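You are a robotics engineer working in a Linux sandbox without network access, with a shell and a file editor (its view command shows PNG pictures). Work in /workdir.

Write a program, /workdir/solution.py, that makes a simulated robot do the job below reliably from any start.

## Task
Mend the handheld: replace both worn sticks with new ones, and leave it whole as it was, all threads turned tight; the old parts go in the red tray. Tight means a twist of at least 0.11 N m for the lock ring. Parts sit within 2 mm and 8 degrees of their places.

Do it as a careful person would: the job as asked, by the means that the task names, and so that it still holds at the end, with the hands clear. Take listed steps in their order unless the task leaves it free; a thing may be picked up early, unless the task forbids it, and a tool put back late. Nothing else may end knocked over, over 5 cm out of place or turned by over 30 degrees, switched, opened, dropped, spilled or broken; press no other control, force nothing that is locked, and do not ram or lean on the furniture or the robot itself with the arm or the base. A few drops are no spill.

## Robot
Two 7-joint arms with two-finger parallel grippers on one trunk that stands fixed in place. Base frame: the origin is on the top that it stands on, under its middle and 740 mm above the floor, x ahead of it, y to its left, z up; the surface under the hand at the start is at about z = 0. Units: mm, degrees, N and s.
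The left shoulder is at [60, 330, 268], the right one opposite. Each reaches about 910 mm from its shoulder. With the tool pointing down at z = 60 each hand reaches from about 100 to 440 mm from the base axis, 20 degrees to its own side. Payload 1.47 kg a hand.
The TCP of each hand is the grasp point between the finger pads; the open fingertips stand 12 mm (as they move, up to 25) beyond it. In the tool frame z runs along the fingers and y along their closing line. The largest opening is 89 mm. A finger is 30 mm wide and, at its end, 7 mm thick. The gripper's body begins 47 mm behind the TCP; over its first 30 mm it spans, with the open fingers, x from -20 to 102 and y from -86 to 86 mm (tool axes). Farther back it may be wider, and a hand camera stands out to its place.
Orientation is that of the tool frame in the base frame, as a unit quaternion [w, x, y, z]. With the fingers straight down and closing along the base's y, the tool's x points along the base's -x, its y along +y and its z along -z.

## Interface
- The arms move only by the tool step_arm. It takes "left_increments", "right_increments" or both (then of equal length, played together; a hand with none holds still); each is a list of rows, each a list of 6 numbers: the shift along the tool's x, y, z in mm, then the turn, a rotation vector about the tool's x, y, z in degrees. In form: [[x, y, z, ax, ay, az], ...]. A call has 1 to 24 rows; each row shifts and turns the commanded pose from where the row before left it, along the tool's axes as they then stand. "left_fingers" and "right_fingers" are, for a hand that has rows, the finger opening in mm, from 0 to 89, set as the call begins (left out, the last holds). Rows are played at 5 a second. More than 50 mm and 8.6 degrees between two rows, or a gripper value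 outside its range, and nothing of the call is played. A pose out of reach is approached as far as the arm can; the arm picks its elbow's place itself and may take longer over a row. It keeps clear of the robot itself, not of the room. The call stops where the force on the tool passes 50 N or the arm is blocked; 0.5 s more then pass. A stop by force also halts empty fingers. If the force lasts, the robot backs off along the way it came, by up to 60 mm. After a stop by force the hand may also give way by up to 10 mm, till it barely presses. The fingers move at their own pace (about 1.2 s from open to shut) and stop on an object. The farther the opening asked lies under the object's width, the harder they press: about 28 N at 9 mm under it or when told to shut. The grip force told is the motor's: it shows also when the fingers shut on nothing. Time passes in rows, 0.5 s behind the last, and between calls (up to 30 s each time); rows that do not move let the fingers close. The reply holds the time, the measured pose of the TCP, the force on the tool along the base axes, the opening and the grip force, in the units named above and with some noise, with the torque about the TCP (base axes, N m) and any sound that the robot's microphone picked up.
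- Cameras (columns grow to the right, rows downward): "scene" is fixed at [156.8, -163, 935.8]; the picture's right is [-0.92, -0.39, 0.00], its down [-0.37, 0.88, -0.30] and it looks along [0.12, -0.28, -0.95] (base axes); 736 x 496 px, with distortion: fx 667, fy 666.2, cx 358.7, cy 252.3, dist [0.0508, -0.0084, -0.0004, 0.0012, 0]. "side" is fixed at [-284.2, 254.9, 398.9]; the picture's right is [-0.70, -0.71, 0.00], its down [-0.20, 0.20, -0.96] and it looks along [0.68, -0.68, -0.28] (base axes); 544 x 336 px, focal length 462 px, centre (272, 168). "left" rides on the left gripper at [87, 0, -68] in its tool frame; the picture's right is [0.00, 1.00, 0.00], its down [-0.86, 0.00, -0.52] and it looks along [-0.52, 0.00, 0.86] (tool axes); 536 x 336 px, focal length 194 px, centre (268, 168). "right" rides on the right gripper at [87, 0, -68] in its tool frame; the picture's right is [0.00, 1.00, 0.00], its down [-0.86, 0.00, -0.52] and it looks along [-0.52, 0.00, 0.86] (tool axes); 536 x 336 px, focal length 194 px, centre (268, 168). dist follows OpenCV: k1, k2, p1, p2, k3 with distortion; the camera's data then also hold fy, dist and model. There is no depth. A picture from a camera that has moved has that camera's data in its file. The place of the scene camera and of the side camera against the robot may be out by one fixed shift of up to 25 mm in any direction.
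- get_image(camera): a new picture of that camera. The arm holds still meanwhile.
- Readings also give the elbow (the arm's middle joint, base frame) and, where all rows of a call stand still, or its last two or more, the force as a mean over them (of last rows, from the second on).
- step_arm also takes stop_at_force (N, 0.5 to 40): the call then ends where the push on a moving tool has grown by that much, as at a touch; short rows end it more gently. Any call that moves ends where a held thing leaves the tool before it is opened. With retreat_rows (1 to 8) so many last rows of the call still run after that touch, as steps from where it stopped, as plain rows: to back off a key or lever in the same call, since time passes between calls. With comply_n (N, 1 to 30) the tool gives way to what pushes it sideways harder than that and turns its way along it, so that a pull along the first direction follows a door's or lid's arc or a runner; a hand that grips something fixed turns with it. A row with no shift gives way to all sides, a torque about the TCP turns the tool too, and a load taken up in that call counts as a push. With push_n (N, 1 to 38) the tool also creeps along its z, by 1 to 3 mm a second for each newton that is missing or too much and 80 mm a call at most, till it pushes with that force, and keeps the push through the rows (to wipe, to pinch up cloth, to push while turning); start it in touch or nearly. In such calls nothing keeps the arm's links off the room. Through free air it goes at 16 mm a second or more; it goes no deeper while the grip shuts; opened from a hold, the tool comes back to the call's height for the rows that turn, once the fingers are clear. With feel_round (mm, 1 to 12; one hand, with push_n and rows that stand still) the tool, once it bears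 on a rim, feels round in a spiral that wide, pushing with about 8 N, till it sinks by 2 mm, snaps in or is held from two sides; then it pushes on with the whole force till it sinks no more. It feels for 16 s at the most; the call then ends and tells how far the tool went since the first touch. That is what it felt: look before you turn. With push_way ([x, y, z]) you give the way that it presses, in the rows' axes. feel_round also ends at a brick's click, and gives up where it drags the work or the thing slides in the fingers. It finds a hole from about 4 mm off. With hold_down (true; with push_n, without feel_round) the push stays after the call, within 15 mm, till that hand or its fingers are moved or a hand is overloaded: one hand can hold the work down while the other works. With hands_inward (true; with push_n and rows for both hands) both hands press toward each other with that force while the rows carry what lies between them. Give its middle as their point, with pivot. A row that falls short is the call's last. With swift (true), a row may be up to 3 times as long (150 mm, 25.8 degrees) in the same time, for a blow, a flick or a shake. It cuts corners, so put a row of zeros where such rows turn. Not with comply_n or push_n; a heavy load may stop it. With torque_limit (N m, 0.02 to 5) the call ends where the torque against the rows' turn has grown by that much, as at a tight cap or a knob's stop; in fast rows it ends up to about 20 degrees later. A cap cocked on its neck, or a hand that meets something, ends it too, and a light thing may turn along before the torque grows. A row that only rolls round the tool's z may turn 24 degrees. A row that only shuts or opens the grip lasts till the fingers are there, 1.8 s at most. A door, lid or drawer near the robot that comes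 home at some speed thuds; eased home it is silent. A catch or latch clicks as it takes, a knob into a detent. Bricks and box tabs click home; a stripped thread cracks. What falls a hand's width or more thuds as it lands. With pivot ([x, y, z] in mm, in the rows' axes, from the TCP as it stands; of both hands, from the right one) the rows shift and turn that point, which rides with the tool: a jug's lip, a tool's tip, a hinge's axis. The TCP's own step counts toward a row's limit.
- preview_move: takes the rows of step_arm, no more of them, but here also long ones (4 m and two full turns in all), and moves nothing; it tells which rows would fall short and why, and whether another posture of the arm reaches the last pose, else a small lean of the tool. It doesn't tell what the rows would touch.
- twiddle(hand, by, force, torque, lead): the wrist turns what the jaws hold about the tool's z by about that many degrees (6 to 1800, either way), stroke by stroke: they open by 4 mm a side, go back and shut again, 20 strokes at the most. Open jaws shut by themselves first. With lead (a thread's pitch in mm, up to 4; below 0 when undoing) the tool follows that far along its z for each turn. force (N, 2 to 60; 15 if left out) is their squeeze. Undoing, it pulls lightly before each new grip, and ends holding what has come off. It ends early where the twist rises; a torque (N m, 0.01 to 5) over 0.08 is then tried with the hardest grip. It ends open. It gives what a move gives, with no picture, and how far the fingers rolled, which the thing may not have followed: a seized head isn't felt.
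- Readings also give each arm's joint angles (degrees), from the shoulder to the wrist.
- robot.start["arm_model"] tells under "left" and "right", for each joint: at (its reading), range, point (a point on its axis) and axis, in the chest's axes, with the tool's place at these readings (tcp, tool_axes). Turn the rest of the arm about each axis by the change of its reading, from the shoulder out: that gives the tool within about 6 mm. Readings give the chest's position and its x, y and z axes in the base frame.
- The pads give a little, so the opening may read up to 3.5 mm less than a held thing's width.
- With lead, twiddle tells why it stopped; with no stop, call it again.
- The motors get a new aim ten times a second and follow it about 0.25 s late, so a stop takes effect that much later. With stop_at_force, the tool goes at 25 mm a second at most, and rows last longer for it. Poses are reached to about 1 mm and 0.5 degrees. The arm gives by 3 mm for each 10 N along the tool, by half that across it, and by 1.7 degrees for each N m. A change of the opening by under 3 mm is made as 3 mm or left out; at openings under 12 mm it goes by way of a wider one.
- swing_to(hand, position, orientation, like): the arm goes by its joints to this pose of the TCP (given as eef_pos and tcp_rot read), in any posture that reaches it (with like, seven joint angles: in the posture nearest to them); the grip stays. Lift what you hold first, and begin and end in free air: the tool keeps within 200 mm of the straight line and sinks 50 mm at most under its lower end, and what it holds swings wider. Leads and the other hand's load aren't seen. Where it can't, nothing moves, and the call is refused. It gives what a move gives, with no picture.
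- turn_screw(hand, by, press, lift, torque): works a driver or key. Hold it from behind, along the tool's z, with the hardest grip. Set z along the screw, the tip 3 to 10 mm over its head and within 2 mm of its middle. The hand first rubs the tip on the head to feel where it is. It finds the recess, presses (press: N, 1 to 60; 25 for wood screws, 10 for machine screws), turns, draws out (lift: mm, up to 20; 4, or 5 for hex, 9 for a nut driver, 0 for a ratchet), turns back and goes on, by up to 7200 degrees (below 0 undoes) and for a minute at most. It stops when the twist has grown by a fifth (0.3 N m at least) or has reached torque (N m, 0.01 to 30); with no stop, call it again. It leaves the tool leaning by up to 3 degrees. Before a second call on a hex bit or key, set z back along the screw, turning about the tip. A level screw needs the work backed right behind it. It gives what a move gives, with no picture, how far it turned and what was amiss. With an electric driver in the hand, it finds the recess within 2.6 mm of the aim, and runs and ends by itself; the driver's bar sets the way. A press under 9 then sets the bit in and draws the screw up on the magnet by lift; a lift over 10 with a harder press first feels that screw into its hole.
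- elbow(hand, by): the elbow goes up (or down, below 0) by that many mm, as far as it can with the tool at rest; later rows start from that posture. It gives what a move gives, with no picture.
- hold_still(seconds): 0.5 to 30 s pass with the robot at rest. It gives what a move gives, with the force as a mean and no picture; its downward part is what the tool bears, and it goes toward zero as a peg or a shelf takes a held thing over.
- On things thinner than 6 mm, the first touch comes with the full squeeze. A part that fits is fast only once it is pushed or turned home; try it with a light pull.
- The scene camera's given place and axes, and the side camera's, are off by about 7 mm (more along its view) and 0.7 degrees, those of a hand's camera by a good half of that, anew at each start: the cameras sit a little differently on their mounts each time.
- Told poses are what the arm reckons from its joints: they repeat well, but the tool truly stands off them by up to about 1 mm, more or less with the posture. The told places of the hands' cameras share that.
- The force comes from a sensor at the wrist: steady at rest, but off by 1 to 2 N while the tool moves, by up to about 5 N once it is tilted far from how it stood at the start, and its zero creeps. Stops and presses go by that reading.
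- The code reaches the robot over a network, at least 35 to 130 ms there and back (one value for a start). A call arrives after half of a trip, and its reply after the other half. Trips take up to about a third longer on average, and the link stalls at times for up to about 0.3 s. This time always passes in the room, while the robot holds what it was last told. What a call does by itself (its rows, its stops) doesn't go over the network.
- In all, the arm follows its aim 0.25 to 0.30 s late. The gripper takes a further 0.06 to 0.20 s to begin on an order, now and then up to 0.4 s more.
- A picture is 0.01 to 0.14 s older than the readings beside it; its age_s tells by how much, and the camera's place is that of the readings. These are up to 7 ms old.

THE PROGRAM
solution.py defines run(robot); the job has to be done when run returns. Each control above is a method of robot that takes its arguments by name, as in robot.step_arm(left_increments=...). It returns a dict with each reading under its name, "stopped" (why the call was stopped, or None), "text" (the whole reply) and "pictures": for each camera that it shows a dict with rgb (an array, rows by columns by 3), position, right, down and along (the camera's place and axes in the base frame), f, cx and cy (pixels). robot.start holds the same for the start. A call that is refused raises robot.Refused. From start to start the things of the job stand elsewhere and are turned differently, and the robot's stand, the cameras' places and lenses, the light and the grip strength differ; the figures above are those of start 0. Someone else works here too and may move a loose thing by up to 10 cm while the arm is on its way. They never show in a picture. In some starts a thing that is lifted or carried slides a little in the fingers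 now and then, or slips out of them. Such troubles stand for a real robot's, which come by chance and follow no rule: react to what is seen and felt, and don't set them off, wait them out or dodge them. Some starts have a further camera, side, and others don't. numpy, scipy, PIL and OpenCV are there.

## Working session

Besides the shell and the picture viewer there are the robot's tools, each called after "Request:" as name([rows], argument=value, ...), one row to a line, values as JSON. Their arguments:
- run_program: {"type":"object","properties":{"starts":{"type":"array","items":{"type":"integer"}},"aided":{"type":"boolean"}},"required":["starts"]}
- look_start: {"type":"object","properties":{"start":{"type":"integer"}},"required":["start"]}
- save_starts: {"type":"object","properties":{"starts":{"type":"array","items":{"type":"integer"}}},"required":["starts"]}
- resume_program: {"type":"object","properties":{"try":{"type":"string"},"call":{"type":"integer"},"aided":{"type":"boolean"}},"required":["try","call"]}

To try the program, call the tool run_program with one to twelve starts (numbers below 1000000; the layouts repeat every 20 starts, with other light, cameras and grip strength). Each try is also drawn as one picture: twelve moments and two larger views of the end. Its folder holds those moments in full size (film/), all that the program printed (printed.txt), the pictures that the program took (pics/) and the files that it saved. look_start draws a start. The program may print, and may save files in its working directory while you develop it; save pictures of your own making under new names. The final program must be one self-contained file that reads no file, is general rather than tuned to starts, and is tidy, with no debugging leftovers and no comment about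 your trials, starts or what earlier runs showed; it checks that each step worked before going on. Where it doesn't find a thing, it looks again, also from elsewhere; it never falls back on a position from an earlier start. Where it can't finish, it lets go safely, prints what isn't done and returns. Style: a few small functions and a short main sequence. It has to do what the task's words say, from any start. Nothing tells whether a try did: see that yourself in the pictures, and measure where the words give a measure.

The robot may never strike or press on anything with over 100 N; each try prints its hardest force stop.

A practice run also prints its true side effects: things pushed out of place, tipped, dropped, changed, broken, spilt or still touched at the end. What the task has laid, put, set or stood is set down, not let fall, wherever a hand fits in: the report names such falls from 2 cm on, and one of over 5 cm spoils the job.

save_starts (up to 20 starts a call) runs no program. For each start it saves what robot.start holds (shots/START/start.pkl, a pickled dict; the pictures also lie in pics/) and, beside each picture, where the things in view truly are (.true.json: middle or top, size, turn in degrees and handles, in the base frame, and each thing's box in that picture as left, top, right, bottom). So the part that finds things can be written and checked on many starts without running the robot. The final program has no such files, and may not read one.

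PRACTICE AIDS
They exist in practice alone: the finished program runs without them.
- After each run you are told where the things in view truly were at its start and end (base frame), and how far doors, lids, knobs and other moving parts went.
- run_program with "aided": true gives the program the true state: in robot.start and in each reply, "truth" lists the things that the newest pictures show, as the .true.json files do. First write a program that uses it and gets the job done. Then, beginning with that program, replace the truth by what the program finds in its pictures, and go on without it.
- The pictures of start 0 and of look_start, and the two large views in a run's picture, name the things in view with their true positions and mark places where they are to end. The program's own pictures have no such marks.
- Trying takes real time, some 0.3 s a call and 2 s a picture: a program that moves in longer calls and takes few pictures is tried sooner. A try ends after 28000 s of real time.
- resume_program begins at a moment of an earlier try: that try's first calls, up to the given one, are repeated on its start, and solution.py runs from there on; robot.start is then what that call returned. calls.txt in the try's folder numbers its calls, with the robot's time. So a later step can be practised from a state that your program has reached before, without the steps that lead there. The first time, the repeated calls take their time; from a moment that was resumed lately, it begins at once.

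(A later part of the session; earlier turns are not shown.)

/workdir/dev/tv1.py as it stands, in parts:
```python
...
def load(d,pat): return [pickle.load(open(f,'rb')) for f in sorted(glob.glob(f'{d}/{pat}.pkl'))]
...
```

```bash
cd /workdir; python3 - <<'E'
import pickle,numpy as np,glob
s=pickle.load(open('shots/3/start.pkl','rb')); print(s.keys()); print(s['arm_model']['right']['range'])
for f in sorted(glob.glob('shots/*/start.pkl')):
    s=pickle.load(open(f,'rb')); print(f[6:-10], np.round(s['left_eef_pos']), s['left_tcp_rot'], np.round(s['right_eef_pos']), s['right_tcp_rot'], s['right_grip_width'])
E
grep -rhoE "stopped in row[^=]*" runs/*/printed.txt | sed -E 's/[0-9]+(\.[0-9]+)?/N/g' | cut -c1-220 | sort | uniq -c | sort -rn | head -20
```

```text
dict_keys(['stopped', 'text', 't', 'left_eef_pos', 'left_tcp_rot', 'left_ft_force', 'left_ft_torque', 'left_grip_width', 'left_grip_force', 'left_joint angles', 'left_elbow', 'right_eef_pos', 'right_tcp_rot', 'right_ft_force', 'right_ft_torque', 'right_grip_width', 'right_grip_force', 'right_joint angles', 'right_elbow', 'chest position', 'chest axes', 'pictures', 'arm_model'])
[[-175.0, 175.0], [-116.0, 118.0], [-175.0, 175.0], [-3.0, 181.0], [-175.0, 175.0], [-95.0, 178.0], [-175.0, 175.0]]
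0 [460. -50. 227.] [0.0, -0.001, 1.0, 0.0] [ 271. -376.  346.] [0.001, 0.0, 1.0, 0.0] 88.7
1 [390. -31. 312.] [-0.001, -0.001, 1.0, 0.0] [ 258. -384.  278.] [0.0, -0.001, 1.0, 0.0] 88.8
10 [462. -23. 330.] [-0.001, -0.001, 1.0, 0.0] [ 390. -439.  334.] [0.0, 0.0, 1.0, 0.001] 88.7
11 [463.  -8. 334.] [0.0, 0.001, 1.0, 0.0] [ 550. -330.  334.] [0.001, 0.001, 1.0, 0.0] 88.8
111 [390. -41. 336.] [0.0, 0.0, 1.0, 0.0] [ 550. -330.  336.] [0.001, 0.0, 1.0, 0.0] 88.9
12 [457. -72. 227.] [0.0, 0.0, 1.0, 0.0] [ 290. -361.  260.] [0.0, -0.001, 1.0, 0.0] 88.8
13 [462. -15. 271.] [0.0, 0.001, 1.0, 0.001] [ 434. -330.  271.] [0.0, 0.0, 1.0, 0.0] 88.8
131 [457. -67. 227.] [0.0, 0.001, 1.0, 0.0] [ 434. -330.  227.] [0.001, -0.001, 1.0, 0.0] 88.8
133 [461. -38. 252.] [0.0, 0.0, 1.0, 0.001] [ 434. -330.  252.] [0.0, -0.001, 1.0, 0.0] 88.9
14 [459. -57. 258.] [0.0, 0.0, 1.0, 0.0] [ 262. -381.  293.] [0.0, -0.001, 1.0, 0.0] 88.8
15 [463. -18. 343.] [0.0, -0.003, 1.0, -0.001] [ 303. -350.  314.] [0.0, 0.0, 1.0, 0.001] 88.9
151 [517.  -4. 297.] [0.0, 0.0, 1.0, 0.0] [ 434. -330.  297.] [0.0, 0.0, 1.0, -0.001] 88.8
16 [461. -34. 227.] [0.0, 0.001, 1.0, 0.0] [ 403. -436.  357.] [0.0, 0.0, 1.0, 0.0] 88.8
17 [462. -26. 338.] [0.0, -0.001, 1.0, 0.0] [ 333. -372.  262.] [-0.001, -0.001, 1.0, 0.0] 88.8
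171 [463.  -7. 350.] [0.001, 0.001, 1.0, 0.0] [ 550. -330.  350.] [0.001, 0.001, 1.0, 0.0] 88.9
173 [459. -54. 227.] [0.0, 0.0, 1.0, 0.001] [ 434. -330.  226.] [-0.001, -0.001, 1.0, 0.0] 88.8
18 [462. -35. 227.] [0.0, 0.0, 1.0, 0.0] [ 293. -358.  292.] [0.001, -0.002, 1.0, -0.002] 88.9
19 [459. -61. 227.] [0.0, 0.0, 1.0, 0.0] [ 288. -363.  328.] [0.001, 0.0, 1.0, -0.001] 88.7
2 [386. -65. 350.] [0.0, -0.001, 1.0, 0.0] [ 253. -387.  248.] [0.0, -0.001, 1.0, 0.0] 88.8
20 [453. -90. 248.] [0.0, 0.001, 1.0, 0.001] [ 389. -464.  329.] [0.0, 0.0, 1.0, 0.001] 88.7
21 [454. -88. 264.] [-0.001, 0.0, 1.0, 0.0] [ 329. -368.  315.] [0.0, 0.0, 1.0, 0.0] 88.8
22 [456. -80. 247.] [0.0, -0.001, 1.0, 0.0] [ 259. -384.  322.] [-0.001, -0.002, 1.0, 0.0] 88.8
23 [386. -62. 288.] [0.0, 0.0, 1.0, 0.0] [ 450. -487.  309.] [0.0, 0.0, 1.0, 0.0] 88.9
24 [463.   0. 291.] [0.0, 0.0, 1.0, 0.0] [ 314. -384.  331.] [-0.001, 0.001, 1.0, 0.001] 88.8
25 [462. -24. 326.] [0.0, 0.0, 1.0, 0.0] [ 360. -444.  250.] [-0.001, 0.0, 1.0, 0.0] 88.8
26 [386. -66. 352.] [0.0, -0.001, 1.0, -0.001] [ 301. -352.  319.] [-0.001, 0.0, 1.0, 0.0] 88.8
27 [493.  -5. 288.] [0.0, 0.0, 1.0, 0.0] [ 348. -430.  358.] [0.002, 0.0, 1.0, 0.0] 88.8
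28 [459. -56. 227.] [0.0, 0.0, 1.0, 0.0] [ 274. -373.  342.] [0.0, 0.0, 1.0, 0.0] 88.8
29 [463.  -1. 352.] [0.0, 0.0, 1.0, 0.0] [ 396. -446.  356.] [-0.001, -0.001, 1.0, 0.001] 88.9
3 [494.  -9. 248.] [0.0, -0.001, 1.0, 0.0] [ 377. -473.  332.] [0.0, 0.0, 1.0, 0.0] 88.8
30 [385. -74. 334.] [0.0, -0.001, 1.0, 0.0] [ 417. -486.  258.] [-0.001, 0.001, 1.0, 0.001] 88.8
31 [455. -82. 282.] [0.0, 0.0, 1.0, 0.0] [ 434. -330.  282.] [0.0, 0.001, 1.0, 0.0] 88.7
32 [388. -58. 300.] [0.0, -0.001, 1.0, 0.0] [ 272. -375.  296.] [0.001, 0.0, 1.0, 0.0] 88.9
33 [457. -74. 227.] [0.0, 0.0, 1.0, 0.0] [ 434. -330.  226.] [0.0, -0.001, 1.0, 0.0] 88.8
34 [387. -64. 299.] [0.0, -0.001, 1.0, 0.0] [ 307. -393.  332.] [0.0, -0.001, 1.0, 0.0] 88.9
35 [458. -70. 227.] [0.0, -0.001, 1.0, 0.0] [ 342. -380.  358.] [0.001, 0.0, 1.0, 0.0] 88.8
36 [388. -50. 302.] [0.0, 0.0, 1.0, 0.0] [ 384. -444.  357.] [0.0, -0.001, 1.0, -0.001] 88.8
37 [463. -16. 341.] [0.001, 0.0, 1.0, -0.001] [ 285. -365.  270.] [0.003, 0.002, 1.0, 0.002] 88.9
38 [385. -75. 350.] [0.001, -0.001, 1.0, 0.0] [ 353. -402.  357.] [0.0, -0.001, 1.0, 0.001] 88.9
39 [463.  -8. 312.] [0.0, -0.002, 1.0, 0.0] [ 264. -380.  350.] [0.0, 0.0, 1.0, 0.0] 88.9
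4 [386. -65. 337.] [0.0, -0.001, 1.0, 0.0] [ 312. -342.  254.] [0.0, 0.0, 1.0, 0.0] 88.9
41 [463.  -0. 282.] [0.0, -0.001, 1.0, 0.0] [ 352. -374.  356.] [-0.001, 0.0, 1.0, 0.001] 89.0
43 [389. -43. 304.] [0.0, 0.0, 1.0, 0.001] [ 393. -425.  314.] [0.0, 0.0, 1.0, 0.0] 88.8
5 [384. -73. 329.] [-0.001, 0.0, 1.0, 0.001] [ 384. -436.  290.] [0.0, 0.0, 1.0, 0.0] 88.8
50 [388. -50. 307.] [-0.001, -0.001, 1.0, 0.0] [ 400. -467.  338.] [0.0, -0.001, 1.0, 0.0] 88.8
51 [385. -74. 314.] [0.0, -0.001, 1.0, 0.0] [ 434. -330.  313.] [0.0, -0.001, 1.0, -0.001] 88.8
53 [458. -60. 256.] [-0.001, -0.001, 1.0, 0.001] [ 434. -330.  256.] [0.0, 0.0, 1.0, 0.0] 88.9
58 [462. -22. 355.] [0.0, 0.0, 1.0, 0.0] [ 253. -388.  274.] [0.002, 0.0, 1.0, 0.0] 88.9
59 [456. -77. 251.] [0.001, 0.0, 1.0, -0.001] [ 259. -385.  335.] [0.0, 0.001, 1.0, 0.0] 88.8
6 [456. -78. 286.] [0.0, 0.0, 1.0, 0.0] [ 261. -382.  345.] [0.0, -0.002, 1.0, -0.002] 88.7
63 [463.  -2. 301.] [0.0, 0.0, 1.0, 0.0] [ 348. -405.  335.] [0.0, 0.002, 1.0, 0.002] 88.9
7 [390. -32. 302.] [0.0, -0.001, 1.0, 0.0] [ 251. -389.  265.] [0.0, -0.001, 1.0, 0.0] 88.8
71 [460. -48. 227.] [0.0, 0.0, 1.0, 0.0] [ 550. -330.  227.] [0.001, 0.001, 1.0, 0.0] 88.9
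73 [463. -16. 322.] [0.001, 0.0, 1.0, 0.0] [ 549. -330.  321.] [0.0, 0.0, 1.0, 0.0] 88.8
8 [461. -43. 227.] [0.0, 0.0, 1.0, 0.0] [ 361. -401.  356.] [0.0, 0.0, 1.0, 0.0] 88.8
9 [463.  -4. 319.] [0.0, 0.0, 1.0, 0.0] [ 386. -441.  357.] [0.0, 0.001, 1.0, 0.0] 88.7
91 [388. -54. 332.] [0.0, 0.0, 1.0, 0.0] [ 550. -330.  332.] [0.001, 0.001, 1.0, 0.0] 88.7
93 [387. -60. 294.] [0.0, 0.002, 1.0, 0.001] [ 550. -330.  294.] [0.001, -0.001, 1.0, 0.0] 88.8
     12 stopped in row N (right hand): the force on the tool passed its limit at N N (the readings are from after the stop); the commanded pose is now the measured one
     10 stopped in row N (right hand): the force on the tool changed by as much as was asked; the commanded pose now lies on the row's line, as far along as the tool got
      8 stopped in row N (right hand): the force on the tool changed by as much as was asked; the [('worn', [N, -N, N], -N, N, [N, N])]
      8 stopped in row N (right hand): the arm was blocked (forearm on something outside); the commanded pose is now the measured one
      4 stopped in row N (right hand): the torque grew by the amount asked; the commanded pose is now the measured one t
      4 stopped in row N (right hand): the force on the tool changed by as much as was asked; the  [('worn', [N, -N, N], -N, N, [N, N])]
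      3 stopped in row N (right hand): the force on the tool changed by as much as was asked; the  [('lock', [N, -N, N], -N, N, [N, N])]
      2 stopped in row N (right hand): the held thing left the tool; the commanded pose is now the measured one t
      1 stopped in row N (right hand): the force on the tool changed by as much as was asked; the [('new ', [N, -N, N], -N, N, [N, N])]
      1 stopped in row N (right hand): the force on the tool changed by as much as was asked; the [('lock', [N, -N, N], -N, N, [N, N])]
      1 stopped in row N (right hand): the arm was blocked; the commanded pose is now the measured one
```

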